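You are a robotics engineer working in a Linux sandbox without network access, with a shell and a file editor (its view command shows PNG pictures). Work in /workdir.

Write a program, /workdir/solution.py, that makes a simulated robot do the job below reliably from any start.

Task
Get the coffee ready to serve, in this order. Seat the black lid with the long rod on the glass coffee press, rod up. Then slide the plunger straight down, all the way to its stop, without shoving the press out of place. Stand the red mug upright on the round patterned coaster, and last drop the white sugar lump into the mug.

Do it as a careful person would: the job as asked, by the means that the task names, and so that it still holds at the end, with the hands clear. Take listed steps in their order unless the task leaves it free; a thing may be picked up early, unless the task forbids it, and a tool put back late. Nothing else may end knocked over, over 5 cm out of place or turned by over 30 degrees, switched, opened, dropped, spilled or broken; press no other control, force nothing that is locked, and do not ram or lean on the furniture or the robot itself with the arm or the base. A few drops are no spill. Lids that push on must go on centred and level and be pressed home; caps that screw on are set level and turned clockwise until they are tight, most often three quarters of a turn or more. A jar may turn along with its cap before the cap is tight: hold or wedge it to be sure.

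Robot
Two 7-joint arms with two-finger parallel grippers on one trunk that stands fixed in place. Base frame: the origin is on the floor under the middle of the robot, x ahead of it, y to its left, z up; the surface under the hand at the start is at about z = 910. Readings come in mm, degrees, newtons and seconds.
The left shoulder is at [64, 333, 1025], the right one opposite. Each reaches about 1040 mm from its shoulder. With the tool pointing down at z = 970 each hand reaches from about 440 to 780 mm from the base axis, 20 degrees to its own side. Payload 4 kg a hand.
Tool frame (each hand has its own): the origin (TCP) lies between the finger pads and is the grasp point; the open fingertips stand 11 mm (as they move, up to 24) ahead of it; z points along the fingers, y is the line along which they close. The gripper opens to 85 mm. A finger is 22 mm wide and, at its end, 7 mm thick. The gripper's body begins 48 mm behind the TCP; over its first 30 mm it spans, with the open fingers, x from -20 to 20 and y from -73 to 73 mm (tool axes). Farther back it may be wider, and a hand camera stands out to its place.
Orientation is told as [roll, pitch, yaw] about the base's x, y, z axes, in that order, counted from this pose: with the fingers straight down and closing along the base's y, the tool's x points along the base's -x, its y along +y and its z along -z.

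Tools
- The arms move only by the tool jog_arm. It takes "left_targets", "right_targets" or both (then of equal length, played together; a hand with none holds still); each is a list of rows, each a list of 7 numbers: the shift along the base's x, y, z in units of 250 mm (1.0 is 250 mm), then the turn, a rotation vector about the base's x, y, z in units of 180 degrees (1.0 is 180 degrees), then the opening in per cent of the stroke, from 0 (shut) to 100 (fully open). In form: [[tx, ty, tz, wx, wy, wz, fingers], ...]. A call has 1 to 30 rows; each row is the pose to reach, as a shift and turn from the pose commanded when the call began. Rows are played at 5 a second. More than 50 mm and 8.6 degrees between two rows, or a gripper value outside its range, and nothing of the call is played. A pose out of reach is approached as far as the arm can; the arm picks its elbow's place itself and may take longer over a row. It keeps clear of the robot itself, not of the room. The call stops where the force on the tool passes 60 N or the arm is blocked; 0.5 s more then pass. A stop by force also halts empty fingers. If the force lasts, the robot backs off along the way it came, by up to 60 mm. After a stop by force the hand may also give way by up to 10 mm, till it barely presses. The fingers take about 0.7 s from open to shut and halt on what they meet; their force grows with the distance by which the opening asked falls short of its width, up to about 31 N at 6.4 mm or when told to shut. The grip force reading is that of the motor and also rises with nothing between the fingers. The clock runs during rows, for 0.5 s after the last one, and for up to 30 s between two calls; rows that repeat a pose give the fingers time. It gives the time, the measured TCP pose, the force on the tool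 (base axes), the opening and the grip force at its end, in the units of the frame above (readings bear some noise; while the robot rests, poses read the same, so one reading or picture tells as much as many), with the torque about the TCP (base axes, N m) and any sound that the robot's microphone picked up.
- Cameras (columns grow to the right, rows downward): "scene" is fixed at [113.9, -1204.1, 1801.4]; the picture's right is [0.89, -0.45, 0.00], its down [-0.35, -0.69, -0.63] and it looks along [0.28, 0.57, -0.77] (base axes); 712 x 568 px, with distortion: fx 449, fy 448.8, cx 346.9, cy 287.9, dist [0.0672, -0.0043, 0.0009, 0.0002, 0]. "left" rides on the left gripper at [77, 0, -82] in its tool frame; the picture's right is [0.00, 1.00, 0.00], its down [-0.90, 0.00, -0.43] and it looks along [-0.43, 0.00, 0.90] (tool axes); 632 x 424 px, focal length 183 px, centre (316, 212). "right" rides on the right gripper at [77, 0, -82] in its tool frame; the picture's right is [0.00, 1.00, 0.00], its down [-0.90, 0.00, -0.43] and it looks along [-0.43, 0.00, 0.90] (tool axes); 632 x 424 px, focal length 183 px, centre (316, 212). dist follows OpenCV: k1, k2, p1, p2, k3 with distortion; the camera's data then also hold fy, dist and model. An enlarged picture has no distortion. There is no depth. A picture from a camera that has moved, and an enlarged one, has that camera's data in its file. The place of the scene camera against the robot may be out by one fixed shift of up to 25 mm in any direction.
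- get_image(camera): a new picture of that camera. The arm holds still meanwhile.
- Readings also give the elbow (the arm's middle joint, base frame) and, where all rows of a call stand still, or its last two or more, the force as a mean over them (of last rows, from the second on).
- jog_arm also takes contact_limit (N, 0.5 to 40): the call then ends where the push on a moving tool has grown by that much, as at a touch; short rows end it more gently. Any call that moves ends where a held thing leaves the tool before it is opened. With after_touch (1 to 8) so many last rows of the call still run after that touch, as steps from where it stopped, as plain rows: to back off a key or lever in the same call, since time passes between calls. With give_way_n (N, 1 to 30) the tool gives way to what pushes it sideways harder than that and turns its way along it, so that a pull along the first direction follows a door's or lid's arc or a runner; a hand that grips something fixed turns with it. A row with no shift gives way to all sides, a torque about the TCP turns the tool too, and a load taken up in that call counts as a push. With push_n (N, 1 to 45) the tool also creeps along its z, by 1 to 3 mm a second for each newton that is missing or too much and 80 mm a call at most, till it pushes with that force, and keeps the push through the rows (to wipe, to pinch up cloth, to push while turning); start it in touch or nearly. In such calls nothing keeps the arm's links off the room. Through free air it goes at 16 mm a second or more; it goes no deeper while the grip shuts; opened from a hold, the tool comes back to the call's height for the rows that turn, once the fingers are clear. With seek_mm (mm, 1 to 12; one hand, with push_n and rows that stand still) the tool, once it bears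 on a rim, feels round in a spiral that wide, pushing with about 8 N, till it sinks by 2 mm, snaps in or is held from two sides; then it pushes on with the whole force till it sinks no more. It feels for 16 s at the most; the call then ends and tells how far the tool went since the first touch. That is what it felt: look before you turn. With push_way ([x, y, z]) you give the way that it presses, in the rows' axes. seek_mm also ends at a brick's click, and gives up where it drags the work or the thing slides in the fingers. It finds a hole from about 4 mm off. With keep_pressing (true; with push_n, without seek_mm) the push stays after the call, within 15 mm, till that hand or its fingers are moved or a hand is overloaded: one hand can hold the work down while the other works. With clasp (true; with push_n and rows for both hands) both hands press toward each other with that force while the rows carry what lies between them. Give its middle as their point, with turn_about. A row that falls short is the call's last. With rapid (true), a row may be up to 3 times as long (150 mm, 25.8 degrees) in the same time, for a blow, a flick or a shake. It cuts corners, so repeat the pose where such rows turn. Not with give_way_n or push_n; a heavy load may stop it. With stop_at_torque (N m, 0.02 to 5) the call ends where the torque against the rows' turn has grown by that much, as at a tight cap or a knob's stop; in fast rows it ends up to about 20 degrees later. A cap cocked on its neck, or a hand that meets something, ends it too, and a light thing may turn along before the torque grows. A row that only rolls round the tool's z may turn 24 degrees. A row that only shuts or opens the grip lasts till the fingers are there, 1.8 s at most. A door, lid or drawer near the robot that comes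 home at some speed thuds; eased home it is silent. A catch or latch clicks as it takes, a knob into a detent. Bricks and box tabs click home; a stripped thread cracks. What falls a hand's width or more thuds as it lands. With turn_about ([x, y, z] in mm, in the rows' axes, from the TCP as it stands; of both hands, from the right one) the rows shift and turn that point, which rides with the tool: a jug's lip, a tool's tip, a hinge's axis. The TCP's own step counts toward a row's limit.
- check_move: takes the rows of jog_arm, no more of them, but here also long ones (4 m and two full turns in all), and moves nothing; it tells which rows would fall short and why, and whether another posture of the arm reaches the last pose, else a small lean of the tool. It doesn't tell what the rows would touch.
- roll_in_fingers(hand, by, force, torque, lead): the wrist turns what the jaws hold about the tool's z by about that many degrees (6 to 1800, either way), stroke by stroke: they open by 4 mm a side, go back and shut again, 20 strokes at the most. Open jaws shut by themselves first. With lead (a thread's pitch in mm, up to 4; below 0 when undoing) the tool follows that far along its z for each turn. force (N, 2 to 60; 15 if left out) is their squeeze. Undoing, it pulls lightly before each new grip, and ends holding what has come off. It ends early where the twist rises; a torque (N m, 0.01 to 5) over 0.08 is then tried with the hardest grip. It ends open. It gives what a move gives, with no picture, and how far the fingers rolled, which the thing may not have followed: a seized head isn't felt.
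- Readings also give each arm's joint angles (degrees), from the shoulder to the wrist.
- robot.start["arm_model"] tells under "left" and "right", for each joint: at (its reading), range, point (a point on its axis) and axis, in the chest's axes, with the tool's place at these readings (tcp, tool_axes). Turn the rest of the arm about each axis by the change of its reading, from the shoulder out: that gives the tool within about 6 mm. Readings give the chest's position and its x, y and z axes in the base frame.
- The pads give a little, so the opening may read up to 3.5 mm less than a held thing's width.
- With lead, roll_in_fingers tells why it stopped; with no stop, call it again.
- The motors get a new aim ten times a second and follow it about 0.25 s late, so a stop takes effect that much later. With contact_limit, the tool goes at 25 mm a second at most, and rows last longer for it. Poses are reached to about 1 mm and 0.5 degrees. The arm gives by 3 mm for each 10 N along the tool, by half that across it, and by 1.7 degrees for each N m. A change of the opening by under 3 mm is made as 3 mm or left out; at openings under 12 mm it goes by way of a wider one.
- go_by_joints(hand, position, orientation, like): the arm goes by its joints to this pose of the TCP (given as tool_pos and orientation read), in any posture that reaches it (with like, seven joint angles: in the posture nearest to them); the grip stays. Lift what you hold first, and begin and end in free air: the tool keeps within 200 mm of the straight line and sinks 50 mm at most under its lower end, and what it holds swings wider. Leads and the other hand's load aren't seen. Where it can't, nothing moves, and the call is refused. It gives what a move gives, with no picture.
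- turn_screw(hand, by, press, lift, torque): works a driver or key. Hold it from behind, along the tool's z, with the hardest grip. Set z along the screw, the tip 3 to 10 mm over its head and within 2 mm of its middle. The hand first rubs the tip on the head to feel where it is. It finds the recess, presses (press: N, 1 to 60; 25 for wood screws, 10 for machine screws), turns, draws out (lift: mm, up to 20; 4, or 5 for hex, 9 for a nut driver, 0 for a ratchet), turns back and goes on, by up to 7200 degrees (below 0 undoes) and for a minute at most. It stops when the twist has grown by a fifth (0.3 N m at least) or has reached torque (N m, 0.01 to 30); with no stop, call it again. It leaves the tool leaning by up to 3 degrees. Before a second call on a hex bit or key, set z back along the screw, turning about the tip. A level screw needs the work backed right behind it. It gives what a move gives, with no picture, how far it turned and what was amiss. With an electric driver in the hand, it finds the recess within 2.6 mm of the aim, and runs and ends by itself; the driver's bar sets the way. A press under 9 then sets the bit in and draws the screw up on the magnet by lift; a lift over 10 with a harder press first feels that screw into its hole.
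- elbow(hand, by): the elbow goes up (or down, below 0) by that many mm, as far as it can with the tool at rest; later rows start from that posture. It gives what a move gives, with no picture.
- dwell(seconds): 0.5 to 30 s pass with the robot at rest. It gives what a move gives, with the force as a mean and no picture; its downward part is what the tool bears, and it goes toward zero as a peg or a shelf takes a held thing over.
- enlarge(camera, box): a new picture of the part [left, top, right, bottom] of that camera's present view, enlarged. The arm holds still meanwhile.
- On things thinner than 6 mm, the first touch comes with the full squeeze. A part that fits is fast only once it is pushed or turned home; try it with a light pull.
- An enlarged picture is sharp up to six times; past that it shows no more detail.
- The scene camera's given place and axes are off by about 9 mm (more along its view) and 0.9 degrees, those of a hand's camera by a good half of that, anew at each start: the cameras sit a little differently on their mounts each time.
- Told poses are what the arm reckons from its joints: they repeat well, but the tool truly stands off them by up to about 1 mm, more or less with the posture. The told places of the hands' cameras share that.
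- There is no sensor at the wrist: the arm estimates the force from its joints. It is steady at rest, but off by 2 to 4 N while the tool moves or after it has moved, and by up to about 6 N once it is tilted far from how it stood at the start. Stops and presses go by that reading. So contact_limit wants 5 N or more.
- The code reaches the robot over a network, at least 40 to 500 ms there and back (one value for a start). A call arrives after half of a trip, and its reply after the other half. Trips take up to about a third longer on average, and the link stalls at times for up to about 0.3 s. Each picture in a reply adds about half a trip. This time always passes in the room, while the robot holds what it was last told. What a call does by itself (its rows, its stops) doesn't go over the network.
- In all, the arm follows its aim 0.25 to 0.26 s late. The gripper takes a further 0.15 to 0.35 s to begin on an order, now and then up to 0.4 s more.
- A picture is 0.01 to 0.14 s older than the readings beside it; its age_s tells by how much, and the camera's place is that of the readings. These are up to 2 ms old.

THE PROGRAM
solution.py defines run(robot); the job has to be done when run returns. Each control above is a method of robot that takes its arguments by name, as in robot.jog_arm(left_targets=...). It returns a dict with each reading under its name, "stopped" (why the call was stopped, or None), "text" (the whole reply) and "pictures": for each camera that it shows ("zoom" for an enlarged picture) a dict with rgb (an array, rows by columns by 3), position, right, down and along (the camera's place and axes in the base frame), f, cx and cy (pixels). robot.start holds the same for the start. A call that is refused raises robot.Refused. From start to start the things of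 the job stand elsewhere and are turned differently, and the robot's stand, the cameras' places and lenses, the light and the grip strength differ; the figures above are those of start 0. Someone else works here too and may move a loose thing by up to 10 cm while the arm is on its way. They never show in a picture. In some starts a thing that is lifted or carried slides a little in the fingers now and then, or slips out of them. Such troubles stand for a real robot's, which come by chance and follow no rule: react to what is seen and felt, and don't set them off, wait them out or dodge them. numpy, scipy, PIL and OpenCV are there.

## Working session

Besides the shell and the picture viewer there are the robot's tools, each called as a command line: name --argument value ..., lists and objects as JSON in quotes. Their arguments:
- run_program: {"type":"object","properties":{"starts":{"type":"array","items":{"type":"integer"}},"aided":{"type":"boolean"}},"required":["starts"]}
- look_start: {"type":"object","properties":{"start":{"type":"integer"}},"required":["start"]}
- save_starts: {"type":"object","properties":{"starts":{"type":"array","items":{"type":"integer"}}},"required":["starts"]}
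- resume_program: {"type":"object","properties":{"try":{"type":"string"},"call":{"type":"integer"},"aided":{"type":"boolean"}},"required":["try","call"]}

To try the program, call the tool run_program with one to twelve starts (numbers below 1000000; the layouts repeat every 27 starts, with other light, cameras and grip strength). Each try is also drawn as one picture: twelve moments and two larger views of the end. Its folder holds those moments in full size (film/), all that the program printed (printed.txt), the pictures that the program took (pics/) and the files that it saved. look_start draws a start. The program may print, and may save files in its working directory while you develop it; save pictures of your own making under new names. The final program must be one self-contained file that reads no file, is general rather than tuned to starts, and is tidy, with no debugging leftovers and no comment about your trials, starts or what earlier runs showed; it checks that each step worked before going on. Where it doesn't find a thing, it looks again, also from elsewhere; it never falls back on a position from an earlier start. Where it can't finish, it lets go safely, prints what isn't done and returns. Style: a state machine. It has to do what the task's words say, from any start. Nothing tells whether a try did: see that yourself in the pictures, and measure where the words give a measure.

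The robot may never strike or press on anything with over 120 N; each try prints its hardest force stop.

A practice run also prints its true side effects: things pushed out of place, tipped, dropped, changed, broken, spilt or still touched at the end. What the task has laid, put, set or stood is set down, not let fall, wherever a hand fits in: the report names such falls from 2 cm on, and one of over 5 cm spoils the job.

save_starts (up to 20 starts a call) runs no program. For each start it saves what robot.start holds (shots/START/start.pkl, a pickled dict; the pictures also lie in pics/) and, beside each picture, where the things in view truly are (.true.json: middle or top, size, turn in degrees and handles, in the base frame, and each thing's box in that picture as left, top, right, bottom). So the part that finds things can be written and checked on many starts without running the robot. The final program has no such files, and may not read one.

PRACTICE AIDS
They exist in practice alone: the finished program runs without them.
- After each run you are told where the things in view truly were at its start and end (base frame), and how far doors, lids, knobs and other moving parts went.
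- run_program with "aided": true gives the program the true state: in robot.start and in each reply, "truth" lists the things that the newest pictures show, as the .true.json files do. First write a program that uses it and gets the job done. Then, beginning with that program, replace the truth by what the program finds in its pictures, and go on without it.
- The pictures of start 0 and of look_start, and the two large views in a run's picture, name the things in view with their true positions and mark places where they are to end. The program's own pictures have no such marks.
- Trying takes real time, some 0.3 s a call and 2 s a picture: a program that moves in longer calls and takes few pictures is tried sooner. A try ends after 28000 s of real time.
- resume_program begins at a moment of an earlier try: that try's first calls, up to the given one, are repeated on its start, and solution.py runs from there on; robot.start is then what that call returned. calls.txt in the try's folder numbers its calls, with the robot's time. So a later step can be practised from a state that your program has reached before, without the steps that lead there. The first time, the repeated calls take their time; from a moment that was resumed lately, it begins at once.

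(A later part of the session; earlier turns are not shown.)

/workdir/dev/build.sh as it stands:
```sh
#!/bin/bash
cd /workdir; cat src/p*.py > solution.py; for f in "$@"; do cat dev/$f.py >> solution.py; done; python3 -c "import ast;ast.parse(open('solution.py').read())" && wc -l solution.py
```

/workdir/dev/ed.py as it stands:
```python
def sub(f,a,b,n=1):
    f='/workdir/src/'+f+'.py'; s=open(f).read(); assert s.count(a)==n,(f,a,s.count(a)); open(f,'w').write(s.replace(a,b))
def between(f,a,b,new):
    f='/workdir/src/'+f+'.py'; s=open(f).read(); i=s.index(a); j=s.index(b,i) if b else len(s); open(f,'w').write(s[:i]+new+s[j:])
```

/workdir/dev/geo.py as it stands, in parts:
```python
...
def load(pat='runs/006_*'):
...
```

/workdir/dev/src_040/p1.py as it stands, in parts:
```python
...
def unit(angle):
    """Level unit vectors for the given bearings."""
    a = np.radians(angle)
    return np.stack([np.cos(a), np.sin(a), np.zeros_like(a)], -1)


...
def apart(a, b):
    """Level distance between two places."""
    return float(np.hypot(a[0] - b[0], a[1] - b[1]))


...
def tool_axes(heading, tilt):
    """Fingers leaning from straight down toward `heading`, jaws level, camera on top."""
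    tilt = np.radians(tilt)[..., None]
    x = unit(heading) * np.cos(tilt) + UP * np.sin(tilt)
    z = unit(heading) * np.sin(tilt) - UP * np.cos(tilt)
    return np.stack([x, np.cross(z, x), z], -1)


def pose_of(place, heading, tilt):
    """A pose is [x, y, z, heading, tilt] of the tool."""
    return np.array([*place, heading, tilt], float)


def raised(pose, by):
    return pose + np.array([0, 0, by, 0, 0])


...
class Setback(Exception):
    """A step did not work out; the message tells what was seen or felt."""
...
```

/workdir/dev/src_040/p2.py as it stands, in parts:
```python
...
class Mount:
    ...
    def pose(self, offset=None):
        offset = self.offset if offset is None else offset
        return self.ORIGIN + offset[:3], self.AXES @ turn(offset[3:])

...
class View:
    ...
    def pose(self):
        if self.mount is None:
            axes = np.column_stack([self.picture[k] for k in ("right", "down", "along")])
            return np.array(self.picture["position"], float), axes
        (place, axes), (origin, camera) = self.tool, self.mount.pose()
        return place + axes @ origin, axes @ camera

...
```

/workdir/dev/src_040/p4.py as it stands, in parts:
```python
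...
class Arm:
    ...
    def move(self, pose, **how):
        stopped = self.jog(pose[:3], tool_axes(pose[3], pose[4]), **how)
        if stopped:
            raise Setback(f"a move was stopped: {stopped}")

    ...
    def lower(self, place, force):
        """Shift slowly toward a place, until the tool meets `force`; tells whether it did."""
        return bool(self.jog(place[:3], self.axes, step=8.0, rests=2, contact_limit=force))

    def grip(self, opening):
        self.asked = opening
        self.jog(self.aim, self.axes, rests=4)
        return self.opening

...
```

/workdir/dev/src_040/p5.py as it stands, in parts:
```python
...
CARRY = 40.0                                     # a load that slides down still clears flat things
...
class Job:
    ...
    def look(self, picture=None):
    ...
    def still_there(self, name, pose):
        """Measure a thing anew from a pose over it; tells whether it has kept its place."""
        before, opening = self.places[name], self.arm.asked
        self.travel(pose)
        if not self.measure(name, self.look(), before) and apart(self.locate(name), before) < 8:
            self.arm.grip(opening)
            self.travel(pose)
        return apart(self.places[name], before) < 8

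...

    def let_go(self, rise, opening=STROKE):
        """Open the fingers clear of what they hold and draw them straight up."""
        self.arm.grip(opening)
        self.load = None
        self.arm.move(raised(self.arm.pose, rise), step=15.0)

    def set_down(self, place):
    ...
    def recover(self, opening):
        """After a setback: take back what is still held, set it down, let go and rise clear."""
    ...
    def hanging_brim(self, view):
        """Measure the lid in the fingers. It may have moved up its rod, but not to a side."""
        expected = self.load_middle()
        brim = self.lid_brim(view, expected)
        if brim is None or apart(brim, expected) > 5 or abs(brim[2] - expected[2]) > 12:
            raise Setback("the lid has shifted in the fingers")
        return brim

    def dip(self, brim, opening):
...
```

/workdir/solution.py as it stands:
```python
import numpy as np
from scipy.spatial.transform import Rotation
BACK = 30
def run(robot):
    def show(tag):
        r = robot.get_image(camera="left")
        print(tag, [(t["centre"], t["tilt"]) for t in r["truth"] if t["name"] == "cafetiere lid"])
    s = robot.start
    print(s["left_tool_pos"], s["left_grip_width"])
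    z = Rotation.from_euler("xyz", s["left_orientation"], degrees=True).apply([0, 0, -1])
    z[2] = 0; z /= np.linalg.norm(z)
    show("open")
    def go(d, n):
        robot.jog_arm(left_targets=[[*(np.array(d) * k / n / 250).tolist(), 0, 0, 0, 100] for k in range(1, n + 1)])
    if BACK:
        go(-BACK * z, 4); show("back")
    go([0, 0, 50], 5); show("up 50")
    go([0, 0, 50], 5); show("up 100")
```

```bash
cd /workdir && cat dev/harness.py; grep -n -i -B6 -A14 "shifted" runs/037_start119/log.txt | cut -c1-220 | head -80; sed -n 264,303p src/p4.py
```

```text
# ---- dev harness (not part of the final program)
import pickle as _pk, time as _tm, traceback as _tb
_run = run
def run(robot):
    L = open('log.txt', 'w'); REC = []; T = {}; J = [None]; now = [0]
    def log(*a): print(f'{now[0]:.0f}', *a, file=L, flush=True)
    np.set_printoptions(precision=1, suppress=True, linewidth=200)
    NM = {'cafetiere lid': ('lid', 0), 'cafetiere': ('press', 24.5), 'mug': ('mug', 19.5), 'coaster': ('coaster', 0), 'sugar lump': ('sugar', 0), 'cafetiere plunger': ('rod', 0)}
    def tr(r):
        for t in r.get('truth', []) or []:
            if t['name'] in NM:
                k, off = NM[t['name']]; p = np.array(t['centre']) - off * unit(float(t.get('yaw', 0)))
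                if k in T and np.linalg.norm(p - T[k]) > 2 and not (J[0] and J[0].load and J[0].load.name in (k, 'lid')): log('TRUTH moved', k, T[k], '->', p)
                T[k] = p; T[k + '_yaw'] = t.get('yaw')
    tr(robot.start)
    class P:
        Refused = robot.Refused; start = robot.start
        def __getattr__(s, n):
            def f(**k):
                r = getattr(robot, n)(**k); tr(r); now[0] = r.get('time_s', now[0])
                if J[0] and J[0].arm and n in ('jog_arm', 'go_by_joints'):
                    h = J[0].arm.side
                    log('   ', n[:3], np.array(r[h + '_tool_pos']), 'F', np.array(r[h + '_wrist_force']).round(), 'w', r[h + '_grip_width'], 'q', np.array(r[h + '_joint angles']).round().astype(int), k.get('contact_limit', ''), r['stopped'] or '', *[l for l in r['text'].split('\n') if 'sound' in l or 'heard' in l])
                return r
            return f
    def wrapm(cls, n, after):
        o = getattr(cls, n)
        def f(s, *a, **k):
            if cls is Job: J[0] = s
            if after is None: log('==', n)
            r = o(s, *a, **k)
            if after: after(s, r, *a)
            return r
        f.__name__ = n; setattr(cls, n, f)
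    for n in 'choose_arm get_ready pick_lid seat_lid plunge pick_mug place_mug check_mug pick_sugar drop_sugar check_sugar recover'.split(): wrapm(Job, n, None)
    def rec(s, v, pic):
        REC.append(dict(pic=dict(pic), tool=v.tool, w=s.arm.opening, T=dict(T), load=s.load and s.load.name, mount=s.mount.offset.copy(), t=now[0])); log('pic', len(REC) - 1, s.arm.pose, f'f{pic["f"]:.0f}', f'q{s.mount.quality:.2f}')
    wrapm(Job, 'view_of', rec)
    wrapm(Job, 'measure', lambda s, r, n, v, g: log('measure', n, r, s.places.get(n), 'err', (s.places[n] - T[n])[:2] if r and n in T else None))
    wrapm(Job, 'survey', lambda s, r: log('leads', {k: [(p.round().tolist(), round(apart(p, T[k])) if k in T else None) for p in v] for k, v in s.leads.items()}))
    wrapm(Job, 'lid_brim', lambda s, r, v, g: log('brim', r, 'err', None if r is None or 'lid' not in T else r - T['lid'] + [0, 0, 3], 'lid-press', T['lid'] - T['press'] if 'press' in T and 'lid' in T else None))
    wrapm(Planner, 'route', lambda s, r, *a: log('route', *r))
    wrapm(Job, 'sugar_in_mug', lambda s, r, v: (REC[-1].update(tag='inmug'), log('inmug', r, 'off', round(apart(v.pose()[0], s.places['mug'])), T.get('sugar'))))
    oi = Setback.__init__
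    def si(s, *a): oi(s, *a); log('SETBACK', *a)
    Setback.__init__ = si
    import builtins; globals()["print"] = lambda *a, **k: builtins.print(*a, **k) if k or not a[0] in ("unmoved", "under", "lump", "rim", "side") else log(*a)
    try: _run(P())
    except Exception: log(_tb.format_exc()); print('CRASH', _tb.format_exc()[-300:])
    log('cpu', _tm.process_time())
    for r in REC: r['pic']['rgb'] = cv2.imencode('.png', r['pic']['rgb'])[1]
    _pk.dump(dict(rec=REC, side=J[0].arm and J[0].arm.side, room=J[0].room and (J[0].room.heights, J[0].room.ceiling, J[0].room.grid.corner)), open('rec.pkl', 'wb'))
73-95     go_ [ 453.6 -401.  1245.9] F [ 0. -3.  1.] w 4.8 q [-11  -9  13  88 -20  73  40]  
74-95 route [ 516.2 -292.9 1246.    29.1   35. ]
75-98     jog [ 516.  -293.1 1246.2] F [-0. -1.  0.] w 4.8 q [ -4  -1   5  81 -22  72  40]  
76-98 pic 16 [ 516.  -293.1 1246.2   28.8   35. ] f183 q0.94
77-98 pic 17 [ 516.  -293.1 1246.2   28.8   35. ] f542 q0.94
78-98 brim [ 516.2 -293.2 1114.2] err [ 0.2 -1.2  2.2] lid-press [  1.2   0.2 123. ]
79:98 SETBACK the lid has shifted in the fingers
80-98 == recover
81-101     jog [ 453.6 -401.3 1246.1] F [ 1. -3.  0.] w 4.8 q [-11  -9  13  88 -20  73  40]  
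82-104     jog [ 453.9 -401.6 1068. ] F [-1. -2. 10.] w 4.8 q [-10  -6  16 119 -31  43  59]  
83-106     go_ [ 454.1 -401.5 1068. ] F [ 0. -2.  8.] w 4.8 q [-22  -6   5 119 -33  43  61]  
84-109     jog [ 429.1 -514.6 1067.5] F [ 2.  2. 10.] w 4.8 q [-29  -7   7 120 -23  35  39]  
85-111     jog [ 405.  -628.5 1067.4] F [ 2.  5. 13.] w 5.2 q [-36  -2   5 115  -1  32   1]  
86-113     jog [ 405.2 -628.9 1067.3] F [1. 1. 1.] w 4.8 q [-36  -2   5 115  -1  31   1] 7 stopped in row 3 (right hand): the force on the tool changed by as much as was asked; the commanded pose now lies on the row's li
87-114     jog [ 405.  -628.5 1067.4] F [ 0. -1.  1.] w 4.8 q [-36  -2   5 115   0  31   0] 7 stopped in row 4 (right hand): the force on the tool changed by as much as was asked; the commanded pose now lies on the row's
88-115     jog [ 405.  -628.5 1067.4] F [ 0. -1.  2.] w 4.8 q [-36  -2   5 115   0  31   0] 7 stopped in row 4 (right hand): the force on the tool changed by as much as was asked; the commanded pose now lies on the row's
89-118     jog [ 404.9 -628.3 1067.1] F [ 0. -1.  0.] w 84.8 q [-36  -2   5 115   0  31   0]  
90-121     jog [ 404.7 -628.3 1167.2] F [ 2. -2.  0.] w 84.8 q [-35  -5   5  99   0  50   0]  
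91-121 == pick_lid
92-121 route [ 365.7 -593.7 1121.3  -40.8   15. ]
93-123     jog [ 366.  -593.6 1121.4] F [-0. -2.  0.] w 84.8 q [-35   1   6  94   0  70   0]  
        upper = np.linspace(elbow, self.arm.shoulder, 8, axis=1)[:, 1:6]
        radii = np.r_[balls[:, 3], 50, 50, 50, 50, 55, 72, 65, 58, 55, 55, 55]
        gaps = self.room.gaps(np.concatenate([hand, fore, upper], 1), posts) - radii
        crowding = ((45 - gaps).clip(0) ** 2).sum(1) / 60 + 20 * (10 - gaps).clip(0).sum(1)
        # What the shut fingers carry is best kept over the counter, lest it fall to the floor.
        overhang = (75 - self.room.depth(poses)).clip(0) * 0.6 if self.arm.asked == 0 else 0
        cost, gap = strain + crowding + overhang, np.minimum(gaps.min(1), margin)
        return cost.reshape(shape), gap.reshape(shape)

    def choose(self, options, posts, balls):
        """The cheapest of (cost, poses) options at its whole cost; (inf, None) if none is safe."""
        if not options:
            return np.inf, None
        poses = np.array([poses for _, poses in options])
        cost, gap = self.rate(poses, posts, balls)
        total = np.where(gap.min(1) > 0, [own for own, _ in options] + cost.mean(1), np.inf)
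        return (total.min(), poses[total.argmin()]) if np.isfinite(total.min()) else (np.inf, None)

    def route(self, start, goal, posts, balls):
        """Waypoints to the goal: straight, or raised and drawn in toward the shoulder."""
        start, goal = self.arm.unwound(start), self.arm.unwound(goal)
        routes = [np.linspace(start, goal, 4)]
        for early, late, rise, pull in product((0, 0.3, 0.6), (0.7, 1), (0, 60, 130, 220),
                                               (0, 70, 140, 220)):
            vias = start + np.outer([early, late], goal - start)
            vias[:, 2] = max(start[2], goal[2]) + rise
            vias[:, :3] -= pull * unit(self.arm.outward(vias))
            routes.append(np.array([start, *vias, goal]))
        routes = np.array(routes)
        poses = np.linspace(routes[:, :-1], routes[:, 1:], 12, axis=2)
        cost, gap = self.rate(poses, posts, balls)
        lengths = np.linalg.norm(np.diff(routes, axis=1) * [1, 1, 1, 2, 2], axis=2)
        total = ((40 + cost.mean(2)) * (lengths + 1)).sum(1)
        total[0] *= 0.85
        ends = min(0, gap[0, 0, 0], gap[0, -1, -1])
        total[gap.min((1, 2)) < ends - 8] = np.inf
        if not np.isfinite(total.min()):
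            raise Blocked("there is no clear way for the arm")
        return routes[total.argmin(), 1:] if total.argmin() else [goal]
```

```bash
cd /workdir && for d in runs/03[6-7]_* runs/040_* runs/028_*; do echo "== $d: $(grep -v '^$' $d/printed.txt | cut -c1-110 | tr '\n' '|')"; done
```

```text
== runs/036_start101: The coffee is ready.|
== runs/036_start104: The coffee is ready.|
== runs/036_start109: Could not pick up the mug: there is no safe way to carry the mug|Could not pick up the mug: there is no safe way to carry the mug|The coffee is ready.|
== runs/037_start110: The coffee is ready.|
== runs/037_start111: Could not pick up the sugar: the fingers shut to 0 mm, not on the sugar|The coffee is ready.|
== runs/037_start112: The coffee is ready.|
== runs/037_start113: The coffee is ready.|
== runs/037_start114: Could not seat the lid on the press: the lid has shifted in the fingers|Could not pick up the mug: the mug is not between the fingers|The coffee is ready.|
== runs/037_start115: The coffee is ready.|
== runs/037_start116: The coffee is ready.|
== runs/037_start117: The coffee is ready.|
== runs/037_start118: Could not pick up the sugar: the fingers shut to 0 mm, not on the sugar|The coffee is ready.|
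== runs/037_start119: Could not seat the lid on the press: the lid has shifted in the fingers|The coffee is ready.|
== runs/037_start120: The coffee is ready.|
== runs/037_start121: The coffee is ready.|
== runs/040_start203: Could not pick up the mug: there is no safe way to carry the mug|The coffee is ready.|
== runs/040_start204: Could not pick up the sugar: the fingers shut to 0 mm, not on the sugar|The coffee is ready.|
== runs/040_start205: Could not seat the lid on the press: the lid has shifted in the fingers|The coffee is ready.|
== runs/040_start206: Could not seat the lid on the press: the lid has shifted in the fingers|Could not pick up the lid: the lid is not between the fingers|The coffee is ready.|
== runs/040_start207: Could not seat the lid on the press: the lid has shifted in the fingers|Could not seat the lid on the press: the lid has shifted in the fingers|Could not pick up the lid: the lid is not to be seen|Not done: pick up the lid; seat the lid on the press; slide the plunger down; pick up the mug; stand the mug o|
== runs/040_start208: The coffee is ready.|
== runs/040_start209: The coffee is ready.|
== runs/040_start210: Could not stand the mug on the coaster: a move was stopped: stopped in row 5 (right hand): the held thing left|The coffee is ready.|
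== runs/040_start211: The coffee is ready.|
== runs/040_start212: The coffee is ready.|
== runs/040_start213: Could not seat the lid on the press: the lid has shifted in the fingers|Could not pick up the sugar: the fingers shut to 0 mm, not on the sugar|The coffee is ready.|
== runs/040_start214: The coffee is ready.|
== runs/028_start100: Could not stand the mug on the coaster: a move was stopped: stopped in row 7 (left hand): the held thing left |Could not pick up the mug: a move was stopped: stopped in row 7 (left hand): the held thing left the tool; the|The coffee is ready.|
== runs/028_start101: Could not pick up the mug: there is no safe way to carry the mug|Could not pick up the mug: there is no safe way to carry the mug|Could not pick up the mug: there is no safe way to carry the mug|Could not pick up the mug: there is no safe way to carry the mug|Could not pick up the mug: there is no safe way to carry the mug|Could not pick up the mug: there is no safe way to carry the mug|Could not pick up the mug: there is no safe way to carry the mug|Could not pick up the mug: there is no safe way to carry the mug|Could not pick up the mug: there is no safe way to carry the mug|Could not pick up the mug: there is no safe way to carry the mug|Not done: pick up the mug; stand the mug on the coaster; see the mug standing on the coaster; pick up the suga|
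== runs/028_start102: The coffee is ready.|
== runs/028_start103: The coffee is ready.|
== runs/028_start104: Could not look over the counter: a move was stopped: stopped (left hand): the arm was blocked (upper arm on so|The coffee is ready.|
== runs/028_start105: The coffee is ready.|
== runs/028_start106: Could not pick up the mug: a move was stopped: stopped in row 7 (right hand): the held thing left the tool; th|Could not stand the mug on the coaster: a move was stopped: stopped in row 8 (right hand): the held thing left|The coffee is ready.|
== runs/028_start107: The coffee is ready.|
== runs/028_start108: The coffee is ready.|
== runs/028_start109: Could not seat the lid on the press: the lid has shifted in the fingers|Could not pick up the mug: there is no safe way to carry the mug|Could not pick up the mug: there is no safe way to carry the mug|Could not pick up the mug: there is no safe way to carry the mug|Could not pick up the mug: there is no safe way to carry the mug|Could not pick up the mug: there is no safe way to carry the mug|Could not pick up the mug: there is no safe way to carry the mug|Could not pick up the mug: there is no safe way to carry the mug|Could not pick up the mug: there is no safe way to carry the mug|Could not pick up the mug: there is no safe way to carry the mug|Could not pick up the mug: there is no safe way to carry the mug|Not done: pick up the mug; stand the mug on the coaster; see the mug standing on the coaster; pick up the suga|
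```

```bash
cd /workdir && python3 - <<'EOF'
exec(open('dev/ed.py').read())
sub('p5','''    def let_go(self, rise, opening=STROKE):
        """Open the fingers clear of what they hold and draw them straight up."""
        self.arm.grip(opening)
        self.load = None
        self.arm.move(raised(self.arm.pose, rise), step=15.0)
''','''    def release(self, opening):
        """Open the fingers. The lid's knob may overhang the palm, so draw back from under it."""
        load, self.load = self.load, None
        self.arm.grip(opening)
        if load and load.name == "lid":
            self.arm.lower(self.arm.aim - 20 * unit(self.arm.pose[3]), 8)

    def let_go(self, rise, opening=STROKE):
        """Open the fingers clear of what they hold and draw them straight up."""
        self.release(opening)
        self.arm.move(raised(self.arm.pose, rise), step=15.0)
''')
sub('p5','''        self.arm.grip(opening)
        self.load = None
        rise = np.clip''','''        self.release(opening)
        rise = np.clip''')
sub('p5','''        if brim is None or apart(brim, expected) > 5 or abs(brim[2] - expected[2]) > 12:
            raise Setback("the lid has shifted in the fingers")
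        return brim
''','''        if brim is not None and apart(brim, expected) <= 5 and abs(brim[2] - expected[2]) <= 12:
            return brim
        if brim is not None:    # the lower it hangs, the higher its way back must be
            low = self.load.home[2] + CARRY + expected[2] - brim[2]
            self.trail = [raised(pose, max(low - pose[2], 0)) for pose in self.trail]
        raise Setback("the lid has shifted in the fingers")
''')
EOF
dev/build.sh harness; grep -n "trail" src/p5.py; sed -n '/def carry_up/,/def open_hand/p' src/p5.py
```

```text
1565 solution.py
70:        self.trail = []           # the poses through which the load has been carried
295:            self.trail.append(end)
337:        self.trail = [raised(pose, CARRY)]
338:        self.arm.move(self.trail[0], step=12.0, rests=2)
366:                self.follow(self.trail[::-1])
479:            self.trail = [raised(pose, max(low - pose[2], 0)) for pose in self.trail]
    def carry_up(self, goal, distance):
        """Keep the load low until `distance` from a high goal, so that it cannot fall far."""
        low, options = self.load.home[2] + CARRY, []
        for place in goal[:3] + distance * unit(np.arange(0.0, 360.0, 15.0)):
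            pose = pose_of(place, self.arm.outward(place) + self.arm.swing(goal), goal[4])
            options.append((apart(place, self.load.home) / 4, [raised(pose, low - pose[2]), pose]))
        for pose in (*self.choose(options, f"lift the {self.load.name}"), goal):
            self.travel(pose)

    def open_hand(self):
```

run_program --starts '[207,114,119,205,206,213]' --aided true

```text
start 207: the program ran to its end; ended at 281 s after 156 calls; force stops 0; side effects: none; picture: runs/044_start207/film.png
truly, at the start (base frame, mm): cafetiere lid middle [587.0, 288.0, 930.0], turned -12.0 degrees; cafetiere middle [321.0, 477.0, 992.0], turned 150.0 degrees; cafetiere plunger middle [587.0, 288.0, 1002.0], slid to 0.5 (shut 0.0, open 130.0); mug middle [769.0, 377.0, 955.0], turned 82.0 degrees; coaster middle [1011.0, 453.0, 913.0], turned 74.0 degrees; sugar lump middle [869.0, 447.0, 916.0], turned -111.0 degrees; pepper mill head middle [292.0, 588.0, 1144.0], turned to 0.0 degrees (shut 0.0, open 360.0); radio volume knob middle [251.0, 686.0, 1206.0], turned to 0.0 degrees (shut 0.0, open 140.0); pepper mill middle [292.0, 588.0, 1012.0], turned 0.0 degrees; radio tuning knob middle [313.0, 686.0, 1206.0], turned to 0.0 degrees (shut 0.0, open 180.0); spice jar middle [243.0, 550.0, 952.0], turned 0.0 degrees; radio middle [282.0, 730.0, 1235.0], turned 0.0 degrees; spice jar middle [412.0, 580.0, 975.0], turned 0.0 degrees; oil bottle middle [477.0, 550.0, 1005.0], turned 0.0 degrees; recipe tin lid middle [307.0, 735.0, 1098.0], turned 0.0 degrees; vinegar bottle middle [552.0, 550.0, 1042.0], turned 0.0 degrees
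truly, at the end (base frame, mm): cafetiere lid middle [341.0, 464.0, 1083.0], turned 94.0 degrees; cafetiere middle [321.0, 477.0, 992.0], turned 150.0 degrees; cafetiere plunger middle [341.0, 464.0, 1026.0], slid to 130.0 (shut 0.0, open 130.0); mug middle [1028.0, 463.0, 961.0], turned 21.0 degrees; coaster middle [1011.0, 453.0, 913.0], turned 74.0 degrees; sugar lump middle [1015.0, 466.0, 930.0], turned 22.0 degrees; cooking spoon middle [817.0, 626.0, 1053.0], turned -178.0 degrees; cooking spoon middle [814.0, 651.0, 1049.0], turned 177.0 degrees; cooking spoon middle [869.0, 665.0, 1051.0], turned 0.0 degrees; utensil crock middle [842.0, 650.0, 995.0], turned 0.0 degrees; vinegar bottle middle [552.0, 550.0, 1042.0], turned 0.0 degrees; sauce bottle middle [537.0, 650.0, 1020.0], turned 0.0 degrees; ale flagon middle [619.0, 728.0, 1049.0], turned -12.0 degrees; oil bottle middle [477.0, 550.0, 1005.0], turned 0.0 degrees; pan drawer middle [762.0, 444.0, 777.0], slid to 0.0 (shut 0.0, open 400.0)
truly, parts that move: cafetiere plunger slides from 0 (shut) to 130 (open) mm: 0.5 at the start, 0.4 to 130 on the way, 130 at the end; pepper mill head turns from 0 (shut) to 360 (open) degrees: 0 at the start, 0 to 0 on the way, 0 at the end; radio volume knob turns from 0 (shut) to 140 (open) degrees: 0 at the start, 0 to 0 on the way, 0 at the end; radio tuning knob turns from 0 (shut) to 180 (open) degrees: 0 at the start, 0 to 0 on the way, 0 at the end; pan drawer slides from 0 (shut) to 400 (open) mm: 0 at the start, 0 to 0 on the way, 0 at the end; narrow drawer slides from 0 (shut) to 400 (open) mm: 0 at the start, 0 to 0 on the way, 0 at the end; baking drawer slides from 0 (shut) to 400 (open) mm: 0 at the start, 0 to 0 on the way, 0 at the end; nutmeg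 drawer slides from 0 (shut) to 98 (open) mm: 0 at the start, 0 to 0 on the way, 0 at the end
The coffee is ready.

start 114: the program ran to its end; ended at 260 s after 142 calls; force stops 0; side effects: none; picture: runs/044_start114/film.png
truly, at the start (base frame, mm): cafetiere lid middle [471.0, 367.0, 930.0], turned 57.0 degrees; cafetiere middle [321.0, 527.0, 992.0], turned 150.0 degrees; cafetiere plunger middle [471.0, 367.0, 1002.0], slid to 0.5 (shut 0.0, open 130.0); mug middle [689.0, 383.0, 955.0], turned 145.0 degrees; coaster middle [885.0, 464.0, 913.0], turned 101.0 degrees; sugar lump middle [651.0, 526.0, 916.0], turned -132.0 degrees; pepper mill head middle [292.0, 638.0, 1144.0], turned to 0.0 degrees (shut 0.0, open 360.0); pepper mill middle [292.0, 638.0, 1012.0], turned 0.0 degrees; radio tuning knob middle [313.0, 736.0, 1206.0], turned to 0.0 degrees (shut 0.0, open 180.0); radio volume knob middle [251.0, 736.0, 1206.0], turned to 0.0 degrees (shut 0.0, open 140.0); spice jar middle [243.0, 600.0, 952.0], turned 0.0 degrees; spice jar middle [412.0, 630.0, 975.0], turned 0.0 degrees; oil bottle middle [477.0, 600.0, 1005.0], turned 0.0 degrees; radio middle [282.0, 780.0, 1235.0], turned 0.0 degrees; vinegar bottle middle [552.0, 600.0, 1042.0], turned 0.0 degrees; recipe tin lid middle [307.0, 785.0, 1098.0], turned 0.0 degrees
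truly, at the end (base frame, mm): cafetiere lid middle [342.0, 515.0, 1083.0], turned 157.0 degrees; cafetiere middle [321.0, 527.0, 992.0], turned 150.0 degrees; cafetiere plunger middle [342.0, 515.0, 1026.0], slid to 130.0 (shut 0.0, open 130.0); mug middle [868.0, 471.0, 961.0], turned 159.0 degrees; coaster middle [885.0, 464.0, 913.0], turned 101.0 degrees; sugar lump middle [900.0, 478.0, 928.0], turned 162.0 degrees; vinegar bottle middle [552.0, 600.0, 1042.0], turned 0.0 degrees; cooking spoon middle [817.0, 676.0, 1053.0], turned -178.0 degrees; cooking spoon middle [815.0, 701.0, 1049.0], turned 177.0 degrees; oil bottle middle [477.0, 600.0, 1005.0], turned 0.0 degrees; sauce bottle middle [537.0, 700.0, 1020.0], turned 0.0 degrees; spice jar middle [412.0, 630.0, 975.0], turned 0.0 degrees; utensil crock middle [842.0, 700.0, 995.0], turned 0.0 degrees; cooking spoon middle [869.0, 715.0, 1051.0], turned 0.0 degrees; ale flagon middle [619.0, 778.0, 1049.0], turned -12.0 degrees; pan drawer middle [762.0, 494.0, 777.0], slid to 0.0 (shut 0.0, open 400.0)
truly, parts that move: cafetiere plunger slides from 0 (shut) to 130 (open) mm: 0.5 at the start, 0.4 to 130 on the way, 130 at the end; pepper mill head turns from 0 (shut) to 360 (open) degrees: 0 at the start, 0 to 0 on the way, 0 at the end; radio tuning knob turns from 0 (shut) to 180 (open) degrees: 0 at the start, 0 to 0 on the way, 0 at the end; radio volume knob turns from 0 (shut) to 140 (open) degrees: 0 at the start, 0 to 0 on the way, 0 at the end; pan drawer slides from 0 (shut) to 400 (open) mm: 0 at the start, 0 to 0 on the way, 0 at the end; narrow drawer slides from 0 (shut) to 400 (open) mm: 0 at the start, 0 to 0 on the way, 0 at the end
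The coffee is ready.

start 119: the program ran to its end; ended at 239 s after 140 calls; force stops 0; side effects: none; picture: runs/044_start119/film.png
truly, at the start (base frame, mm): cafetiere lid middle [403.0, -629.0, 930.0], turned -139.0 degrees; cafetiere middle [527.0, -271.0, 992.0], turned 60.0 degrees; cafetiere plunger middle [403.0, -629.0, 1002.0], slid to 0.5 (shut 0.0, open 130.0); mug middle [557.0, -681.0, 955.0], turned 170.0 degrees; coaster middle [528.0, -866.0, 913.0], turned -170.0 degrees; sugar lump middle [584.0, -573.0, 916.0], turned 141.0 degrees; pepper mill head middle [638.0, -242.0, 1144.0], turned to 0.0 degrees (shut 0.0, open 360.0); vinegar bottle middle [600.0, -502.0, 1042.0], turned -90.0 degrees; oil bottle middle [600.0, -427.0, 1005.0], turned -90.0 degrees; radio volume knob middle [736.0, -201.0, 1206.0], turned to 0.0 degrees (shut 0.0, open 140.0); spice jar middle [600.0, -193.0, 952.0], turned -90.0 degrees; spice jar middle [630.0, -362.0, 975.0], turned -90.0 degrees; pepper mill middle [638.0, -242.0, 1012.0], turned -90.0 degrees; radio tuning knob middle [736.0, -263.0, 1206.0], turned to 0.0 degrees (shut 0.0, open 180.0); radio middle [780.0, -232.0, 1235.0], turned -90.0 degrees; sauce bottle middle [700.0, -487.0, 1020.0], turned -90.0 degrees
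truly, at the end (base frame, mm): cafetiere lid middle [514.0, -293.0, 1083.0], turned -73.0 degrees; cafetiere middle [527.0, -271.0, 992.0], turned 60.0 degrees; cafetiere plunger middle [514.0, -293.0, 1026.0], slid to 130.0 (shut 0.0, open 130.0); mug middle [518.0, -864.0, 961.0], turned 158.0 degrees; coaster middle [530.0, -868.0, 913.0], turned -169.0 degrees; sugar lump middle [530.0, -855.0, 930.0], turned 56.0 degrees; cooking spoon middle [676.0, -767.0, 1053.0], turned 92.0 degrees; cooking spoon middle [701.0, -764.0, 1049.0], turned 87.0 degrees; vinegar bottle middle [600.0, -502.0, 1042.0], turned -90.0 degrees; cooking spoon middle [715.0, -819.0, 1051.0], turned -90.0 degrees; utensil crock middle [700.0, -792.0, 995.0], turned -90.0 degrees; oil bottle middle [600.0, -427.0, 1005.0], turned -90.0 degrees; sauce bottle middle [700.0, -487.0, 1020.0], turned -90.0 degrees; ale flagon middle [778.0, -569.0, 1049.0], turned -102.0 degrees
truly, parts that move: cafetiere plunger slides from 0 (shut) to 130 (open) mm: 0.5 at the start, 0.5 to 130 on the way, 130 at the end; pepper mill head turns from 0 (shut) to 360 (open) degrees: 0 at the start, 0 to 0 on the way, 0 at the end; radio volume knob turns from 0 (shut) to 140 (open) degrees: 0 at the start, 0 to 0 on the way, 0 at the end; radio tuning knob turns from 0 (shut) to 180 (open) degrees: 0 at the start, 0 to 0 on the way, 0 at the end; pan drawer slides from 0 (shut) to 400 (open) mm: 0 at the start, 0 to 0 on the way, 0 at the end
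The coffee is ready.

start 205: the program ran to its end; ended at 250 s after 146 calls; force stops 0; side effects: none; picture: runs/044_start205/film.png
truly, at the start (base frame, mm): cafetiere lid middle [470.0, -518.0, 930.0], turned -134.0 degrees; cafetiere middle [527.0, -271.0, 992.0], turned 60.0 degrees; cafetiere plunger middle [470.0, -518.0, 1002.0], slid to 0.5 (shut 0.0, open 130.0); mug middle [501.0, -828.0, 955.0], turned -25.0 degrees; coaster middle [344.0, -823.0, 913.0], turned -168.0 degrees; sugar lump middle [436.0, -635.0, 916.0], turned -94.0 degrees; vinegar bottle middle [600.0, -502.0, 1042.0], turned -90.0 degrees; pepper mill head middle [638.0, -242.0, 1144.0], turned to 0.0 degrees (shut 0.0, open 360.0); oil bottle middle [600.0, -427.0, 1005.0], turned -90.0 degrees; spice jar middle [600.0, -193.0, 952.0], turned -90.0 degrees; spice jar middle [630.0, -362.0, 975.0], turned -90.0 degrees; pepper mill middle [638.0, -242.0, 1012.0], turned -90.0 degrees; radio volume knob middle [736.0, -201.0, 1206.0], turned to 0.0 degrees (shut 0.0, open 140.0); sauce bottle middle [700.0, -487.0, 1020.0], turned -90.0 degrees; radio tuning knob middle [736.0, -263.0, 1206.0], turned to 0.0 degrees (shut 0.0, open 180.0); radio middle [780.0, -232.0, 1235.0], turned -90.0 degrees
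truly, at the end (base frame, mm): cafetiere lid middle [516.0, -292.0, 1083.0], turned -81.0 degrees; cafetiere middle [527.0, -271.0, 992.0], turned 60.0 degrees; cafetiere plunger middle [516.0, -292.0, 1026.0], slid to 130.0 (shut 0.0, open 130.0); mug middle [359.0, -834.0, 961.0], turned -35.0 degrees; coaster middle [344.0, -823.0, 913.0], turned -168.0 degrees; sugar lump middle [332.0, -804.0, 928.0], turned -176.0 degrees; vinegar bottle middle [600.0, -502.0, 1042.0], turned -90.0 degrees
truly, parts that move: cafetiere plunger slides from 0 (shut) to 130 (open) mm: 0.5 at the start, 0.4 to 130 on the way, 130 at the end; pepper mill head turns from 0 (shut) to 360 (open) degrees: 0 at the start, 0 to 0 on the way, 0 at the end; radio volume knob turns from 0 (shut) to 140 (open) degrees: 0 at the start, 0 to 0 on the way, 0 at the end; radio tuning knob turns from 0 (shut) to 180 (open) degrees: 0 at the start, 0 to 0 on the way, 0 at the end; pan drawer slides from 0 (shut) to 400 (open) mm: 0 at the start, 0 to 0 on the way, 0 at the end; narrow drawer slides from 0 (shut) to 400 (open) mm: 0 at the start, 0 to 0 on the way, 0 at the end
The coffee is ready.

start 206: the program ran to its end; ended at 260 s after 144 calls; force stops 0; side effects: none; picture: runs/044_start206/film.png
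truly, at the start (base frame, mm): cafetiere lid middle [498.0, 290.0, 930.0], turned -123.0 degrees; cafetiere middle [321.0, 477.0, 992.0], turned 150.0 degrees; cafetiere plunger middle [498.0, 290.0, 1002.0], slid to 0.5 (shut 0.0, open 130.0); mug middle [820.0, 495.0, 955.0], turned 136.0 degrees; coaster middle [910.0, 276.0, 913.0], turned -103.0 degrees; sugar lump middle [667.0, 353.0, 916.0], turned -19.0 degrees; pepper mill head middle [292.0, 588.0, 1144.0], turned to 0.0 degrees (shut 0.0, open 360.0); pepper mill middle [292.0, 588.0, 1012.0], turned 0.0 degrees; radio tuning knob middle [313.0, 686.0, 1206.0], turned to 0.0 degrees (shut 0.0, open 180.0); oil bottle middle [477.0, 550.0, 1005.0], turned 0.0 degrees; spice jar middle [412.0, 580.0, 975.0], turned 0.0 degrees; radio volume knob middle [251.0, 686.0, 1206.0], turned to 0.0 degrees (shut 0.0, open 140.0); vinegar bottle middle [552.0, 550.0, 1042.0], turned 0.0 degrees; spice jar middle [243.0, 550.0, 952.0], turned 0.0 degrees; radio middle [282.0, 730.0, 1235.0], turned 0.0 degrees; recipe tin lid middle [307.0, 735.0, 1098.0], turned 0.0 degrees
truly, at the end (base frame, mm): cafetiere lid middle [342.0, 465.0, 1083.0], turned -16.0 degrees; cafetiere middle [321.0, 477.0, 992.0], turned 150.0 degrees; cafetiere plunger middle [342.0, 465.0, 1026.0], slid to 130.0 (shut 0.0, open 130.0); mug middle [897.0, 289.0, 961.0], turned 134.0 degrees; coaster middle [910.0, 276.0, 913.0], turned -103.0 degrees; sugar lump middle [899.0, 258.0, 930.0], turned -43.0 degrees; vinegar bottle middle [552.0, 550.0, 1042.0], turned 0.0 degrees; cooking spoon middle [817.0, 626.0, 1053.0], turned -178.0 degrees; cooking spoon middle [814.0, 651.0, 1049.0], turned 177.0 degrees; oil bottle middle [477.0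, 550.0, 1005.0], turned 0.0 degrees; sauce bottle middle [537.0, 650.0, 1020.0], turned 0.0 degrees; pan drawer middle [762.0, 444.0, 777.0], slid to 0.0 (shut 0.0, open 400.0); utensil crock middle [842.0, 650.0, 995.0], turned 0.0 degrees; cooking spoon middle [869.0, 665.0, 1051.0], turned 0.0 degrees; spice jar middle [412.0, 580.0, 975.0], turned 0.0 degrees
truly, parts that move: cafetiere plunger slides from 0 (shut) to 130 (open) mm: 0.5 at the start, 0.4 to 130 on the way, 130 at the end; pepper mill head turns from 0 (shut) to 360 (open) degrees: 0 at the start, 0 to 0 on the way, 0 at the end; radio tuning knob turns from 0 (shut) to 180 (open) degrees: 0 at the start, 0 to 0 on the way, 0 at the end; radio volume knob turns from 0 (shut) to 140 (open) degrees: 0 at the start, 0 to 0 on the way, 0 at the end; pan drawer slides from 0 (shut) to 400 (open) mm: 0 at the start, 0 to 0 on the way, 0 at the end; narrow drawer slides from 0 (shut) to 400 (open) mm: 0 at the start, 0 to 0 on the way, 0 at the end
The coffee is ready.

start 213: the program ran to its end; ended at 321 s after 190 calls; force stops 0; side effects: none; picture: runs/044_start213/film.png
truly, at the start (base frame, mm): cafetiere lid middle [758.0, 283.0, 930.0], turned 163.0 degrees; cafetiere middle [321.0, 477.0, 992.0], turned 150.0 degrees; cafetiere plunger middle [758.0, 283.0, 1002.0], slid to 0.5 (shut 0.0, open 130.0); mug middle [522.0, 350.0, 955.0], turned -126.0 degrees; coaster middle [1027.0, 357.0, 913.0], turned 129.0 degrees; sugar lump middle [830.0, 422.0, 916.0], turned 66.0 degrees; pepper mill head middle [292.0, 588.0, 1144.0], turned to 0.0 degrees (shut 0.0, open 360.0); pepper mill middle [292.0, 588.0, 1012.0], turned 0.0 degrees; radio tuning knob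 middle [313.0, 686.0, 1206.0], turned to 0.0 degrees (shut 0.0, open 180.0); radio volume knob middle [251.0, 686.0, 1206.0], turned to 0.0 degrees (shut 0.0, open 140.0); spice jar middle [243.0, 550.0, 952.0], turned 0.0 degrees; oil bottle middle [477.0, 550.0, 1005.0], turned 0.0 degrees; spice jar middle [412.0, 580.0, 975.0], turned 0.0 degrees; vinegar bottle middle [552.0, 550.0, 1042.0], turned 0.0 degrees; radio middle [282.0, 730.0, 1235.0], turned 0.0 degrees; recipe tin lid middle [307.0, 735.0, 1098.0], turned 0.0 degrees
truly, at the end (base frame, mm): cafetiere lid middle [342.0, 465.0, 1083.0], turned -111.0 degrees; cafetiere middle [321.0, 477.0, 992.0], turned 150.0 degrees; cafetiere plunger middle [342.0, 465.0, 1026.0], slid to 130.0 (shut 0.0, open 130.0); mug middle [1014.0, 363.0, 961.0], turned 159.0 degrees; coaster middle [1027.0, 357.0, 913.0], turned 129.0 degrees; sugar lump middle [1041.0, 353.0, 928.0], turned -26.0 degrees; cooking spoon middle [817.0, 626.0, 1053.0], turned -178.0 degrees; cooking spoon middle [815.0, 651.0, 1049.0], turned 177.0 degrees; cooking spoon middle [869.0, 665.0, 1051.0], turned 0.0 degrees; utensil crock middle [842.0, 650.0, 995.0], turned 0.0 degrees; vinegar bottle middle [552.0, 550.0, 1042.0], turned 0.0 degrees; pan drawer middle [762.0, 444.0, 777.0], slid to 0.0 (shut 0.0, open 400.0)
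truly, parts that move: cafetiere plunger slides from 0 (shut) to 130 (open) mm: 0.5 at the start, 0.5 to 130 on the way, 130 at the end; pepper mill head turns from 0 (shut) to 360 (open) degrees: 0 at the start, 0 to 0 on the way, 0 at the end; radio tuning knob turns from 0 (shut) to 180 (open) degrees: 0 at the start, 0 to 0 on the way, 0 at the end; radio volume knob turns from 0 (shut) to 140 (open) degrees: 0 at the start, 0 to 0 on the way, 0 at the end; pan drawer slides from 0 (shut) to 400 (open) mm: 0 at the start, 0 to 0 on the way, 0 at the end; narrow drawer slides from 0 (shut) to 400 (open) mm: 0 at the start, 0 to 0 on the way, 0 at the end; baking drawer slides from 0 (shut) to 400 (open) mm: 0 at the start, 0 to 0 on the way, 0 at the end
Could not seat the lid on the press: a move was stopped: stopped in row 11 (left hand): the held thing left the tool; the commanded pose is now the measured one
The coffee is ready.
```

```bash
cd /workdir && grep -n -B14 -A16 "SETBACK" runs/044_start213/log.txt | cut -c1-200; echo; head -5 runs/037_start119/calls.txt | cut -c1-150; grep -n "" runs/037_start119/calls.txt | sed -n 40,62p | cut -c1-110; sed -n 55,74p runs/037_start119/log.txt | cut -c1-150
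```

```text
54-66 pic 13 [ 758.   282.  1123.2   -3.9   35.2] f802 q0.97
55-66 brim [758.6 282.2 928.4] err [ 0.6 -0.8  1.4] lid-press [ 415.8 -181.8  -62. ]
56-66 measure lid True [758.6 282.2 910. ] err [ 0.6 -0.8]
57-68     jog [ 758.4  281.9 1112.7] F [-0.  0.  1.] w 85.2 q [ 2 30 -2 65  2 50 -1]  
58-70     jog [ 758.   281.9 1068.2] F [1. 1. 1.] w 85.2 q [ 2 31 -2 72  2 43 -1]  
59-74     jog [ 759.   281.9 1023.3] F [ 2. -0.  1.] w 85.2 q [ 2 32 -2 77  2 36 -2] 8 
60-74 pic 14 [ 759.   281.9 1023.3   -3.9   35.2] f183 q0.97
61-74 pic 15 [ 759.   281.9 1023.3   -3.9   35.2] f538 q0.97
62-74 brim [758.5 282.2 928.9] err [ 0.5 -0.8  1.9] lid-press [ 415.8 -181.8  -62. ]
63-77     jog [ 759.   281.8 1023.4] F [ 2. -0.  1.] w 4.8 q [ 2 32 -2 77  2 36 -2]  
64-79     jog [ 758.8  281.9 1063.2] F [ 0. -1. -1.] w 4.8 q [ 2 31 -2 72  2 42 -1]  
65-79 == seat_lid
66-79 route [ 546.5  326.7 1193.3   46.4   35.1] [ 405.   356.6 1193.3   80.    35. ] [ 405.   356.6 1063.3   80.    35. ]
67-82     jog [ 652.6  304.6 1128.2] F [-2.  1. -1.] w 0.0 q [ 21  17  13  82  16  52 -37]  stopped in row 11 (left hand): the held thing left the tool; the commanded pose is now the measured one
68:82 SETBACK a move was stopped: stopped in row 11 (left hand): the held thing left the tool; the commanded pose is now the measured one
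69-82 == recover
70-84     jog [ 652.7  304.4 1128.3] F [-1.  0. -1.] w 85.2 q [ 21  17  13  82  16  52 -37]  
71-86     jog [ 634.3  297.1 1128.1] F [-0. -0.  0.] w 85.2 q [ 23  15  13  85  18  52 -40] 8 
72-89     jog [ 633.7  297.3 1228.1] F [ 1. -1. -2.] w 85.2 q [ 21  15  12  66  15  69 -33]  
73-89 == pick_lid
74-89 route [ 599.8  292.8 1121.3   12.2   15. ]
75-91     jog [ 599.7  292.8 1121.1] F [ 1.  3. -1.] w 85.2 q [ 12  21   8  69   1  76 -17]  
76-91 pic 16 [ 599.7  292.8 1121.1   12.    15.2] f183 q0.97
77-91 pic 17 [ 599.7  292.8 1121.1   12.    15.2] f759 q0.97
78-91 brim [645.  293.5 928.5] err [ 0.  -0.5  1.5] lid-press [ 302.8 -170.8  -62. ]
79-91 measure lid True [645.  293.5 910. ] err [ 0.  -0.5]
80-91 route [ 330.3  431.4 1153.6   70.3   25. ]
81-94     jog [ 509.5  338.9 1132. ] F [ 0.  0. -1.] w 85.2 q [ 16   7  12  86   9  72 -38]  
82-95     go_ [ 509.8  339.  1131.9] F [-0.  0. -2.] w 85.2 q [  7   7   0  86  12  72 -40]  
83-97     jog [ 419.7  385.2 1143. ] F [-0.  2.  0.] w 85.2 q [  7  -4   1  96  18  76 -60]  
84-98     jog [ 330.   431.2 1153.4] F [ 0.  0. -1.] w 85.2 q [  4 -12  -1 102  24  84 -77]  

1 3.6 s jog_arm
2 12.8 s go_by_joints
3 12.9 s get_image
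4 15.3 s jog_arm
5 15.4 s get_image
40:40 71.9 s jog_arm
41:41 74.2 s jog_arm
42:42 77.5 s jog_arm
43:43 77.6 s get_image
44:44 77.9 s enlarge
45:45 80.7 s jog_arm
46:46 82.9 s jog_arm
47:47 85.9 s jog_arm
48:48 87.0 s go_by_joints
49:49 89.6 s jog_arm
50:50 93.2 s jog_arm
51:51 94.7 s go_by_joints
52:52 97.6 s jog_arm
53:53 97.7 s get_image
54:54 97.9 s enlarge
55:55 100.9 s jog_arm
56:56 104.5 s jog_arm
57:57 106.0 s go_by_joints
58:58 108.6 s jog_arm
59:59 111.3 s jog_arm
60:60 112.7 s jog_arm
61:61 114.0 s jog_arm
62:62 115.3 s jog_arm
70 pic 13 [ 403.4 -629.6 1123.2  -41.3   35. ] f796 q0.94
70 brim [ 403.3 -629.8  929.1] err [ 0.3 -0.8  2.1] lid-press [-111.8 -336.8  -62. ]
70 measure lid True [ 403.3 -629.8  910. ] err [ 0.3 -0.8]
72     jog [ 403.5 -629.4 1113.1] F [ 0. -0.  0.] w 85.2 q [-32  -4   8 108   2  41  -1]  
74     jog [ 403.3 -629.9 1067.8] F [-1. -1. -0.] w 85.2 q [-32  -2   9 115   1  32  -1]  
78     jog [ 403.1 -629.8 1023.5] F [ 0. -1.  1.] w 85.2 q [-32   2   9 121   0  22   0] 8 
78 pic 14 [ 403.1 -629.8 1023.5  -41.3   35. ] f183 q0.94
78 pic 15 [ 403.1 -629.8 1023.5  -41.3   35. ] f530 q0.94
78 brim [ 403.4 -630.1  929.5] err [ 0.4 -1.1  2.5] lid-press [-111.8 -336.8  -62. ]
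81     jog [ 403.1 -629.8 1023.5] F [ 0. -1.  1.] w 4.8 q [-32   1   9 121   0  22   1]  
83     jog [ 403.3 -630.  1063.2] F [-0. -2. -1.] w 4.8 q [-32  -1   9 116   1  31  -1]  
83 == seat_lid
83 route [ 453.7 -401.2 1063.5   14.1   35. ]
86     jog [ 428.8 -515.2 1063.4] F [ 1. -1.  0.] w 4.8 q [-24  -6  11 120 -20  35  35]  
87     go_ [ 428.7 -515.7 1063.4] F [ 2. -1.  0.] w 4.8 q [-34  -6   2 120 -22  35  37]  
90     jog [ 454.  -401.  1063.7] F [ 0. -2. -0.] w 4.8 q [-25  -5   2 119 -34  44  62]  
90 route [ 453.7 -401.2 1246.    14.1   35. ]
93     jog [ 453.3 -401.3 1246. ] F [ 0. -3.  1.] w 4.8 q [-25  -8   2  88 -23  74  42]  
95     go_ [ 453.6 -401.  1245.9] F [ 0. -3.  1.] w 4.8 q [-11  -9  13  88 -20  73  40]  
95 route [ 516.2 -292.9 1246.    29.1   35. ]
```

```bash
cd /workdir && cat > dev/probe_sag.py <<'EOF'


def run(robot):
    np.set_printoptions(precision=1, suppress=True)
    job = Job(robot); job.arm = Arm(robot, "right"); job.arm.asked = 0; job.views = [None] * 6
    home = pose_of([403.1, -629.8, 1023.5], -41.3, 35)
    job.load = Load("lid", home, 4.8, (np.array([403.4, -630.1, 929.5]) - home[:3]) @ tool_axes(-41.3, 35), np.zeros((0, 4)))
    job.trail = [raised(home, 40), np.array([453.7, -401.2, 1063.5, 14.1, 35]), np.array([453.7, -401.2, 1246, 14.1, 35]), job.arm.pose]
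    jog = Arm.jog
    def logged(s, *a, **k):
        r = jog(s, *a, **k); print(s.place, s.force, s.opening, (r or "")[:30]); return r
    Arm.jog = logged
    try:
        print(job.hanging_brim(job.look()))
    except Setback as e:
        print(e, [p[2] for p in job.trail]); job.recover(STROKE)
    r = robot.get_image(camera="right")
    print([(t["centre"], t["tilt"]) for t in r["truth"] if t["name"] == "cafetiere lid"])
EOF
dev/build.sh probe_sag
```

```text
1529 solution.py
```

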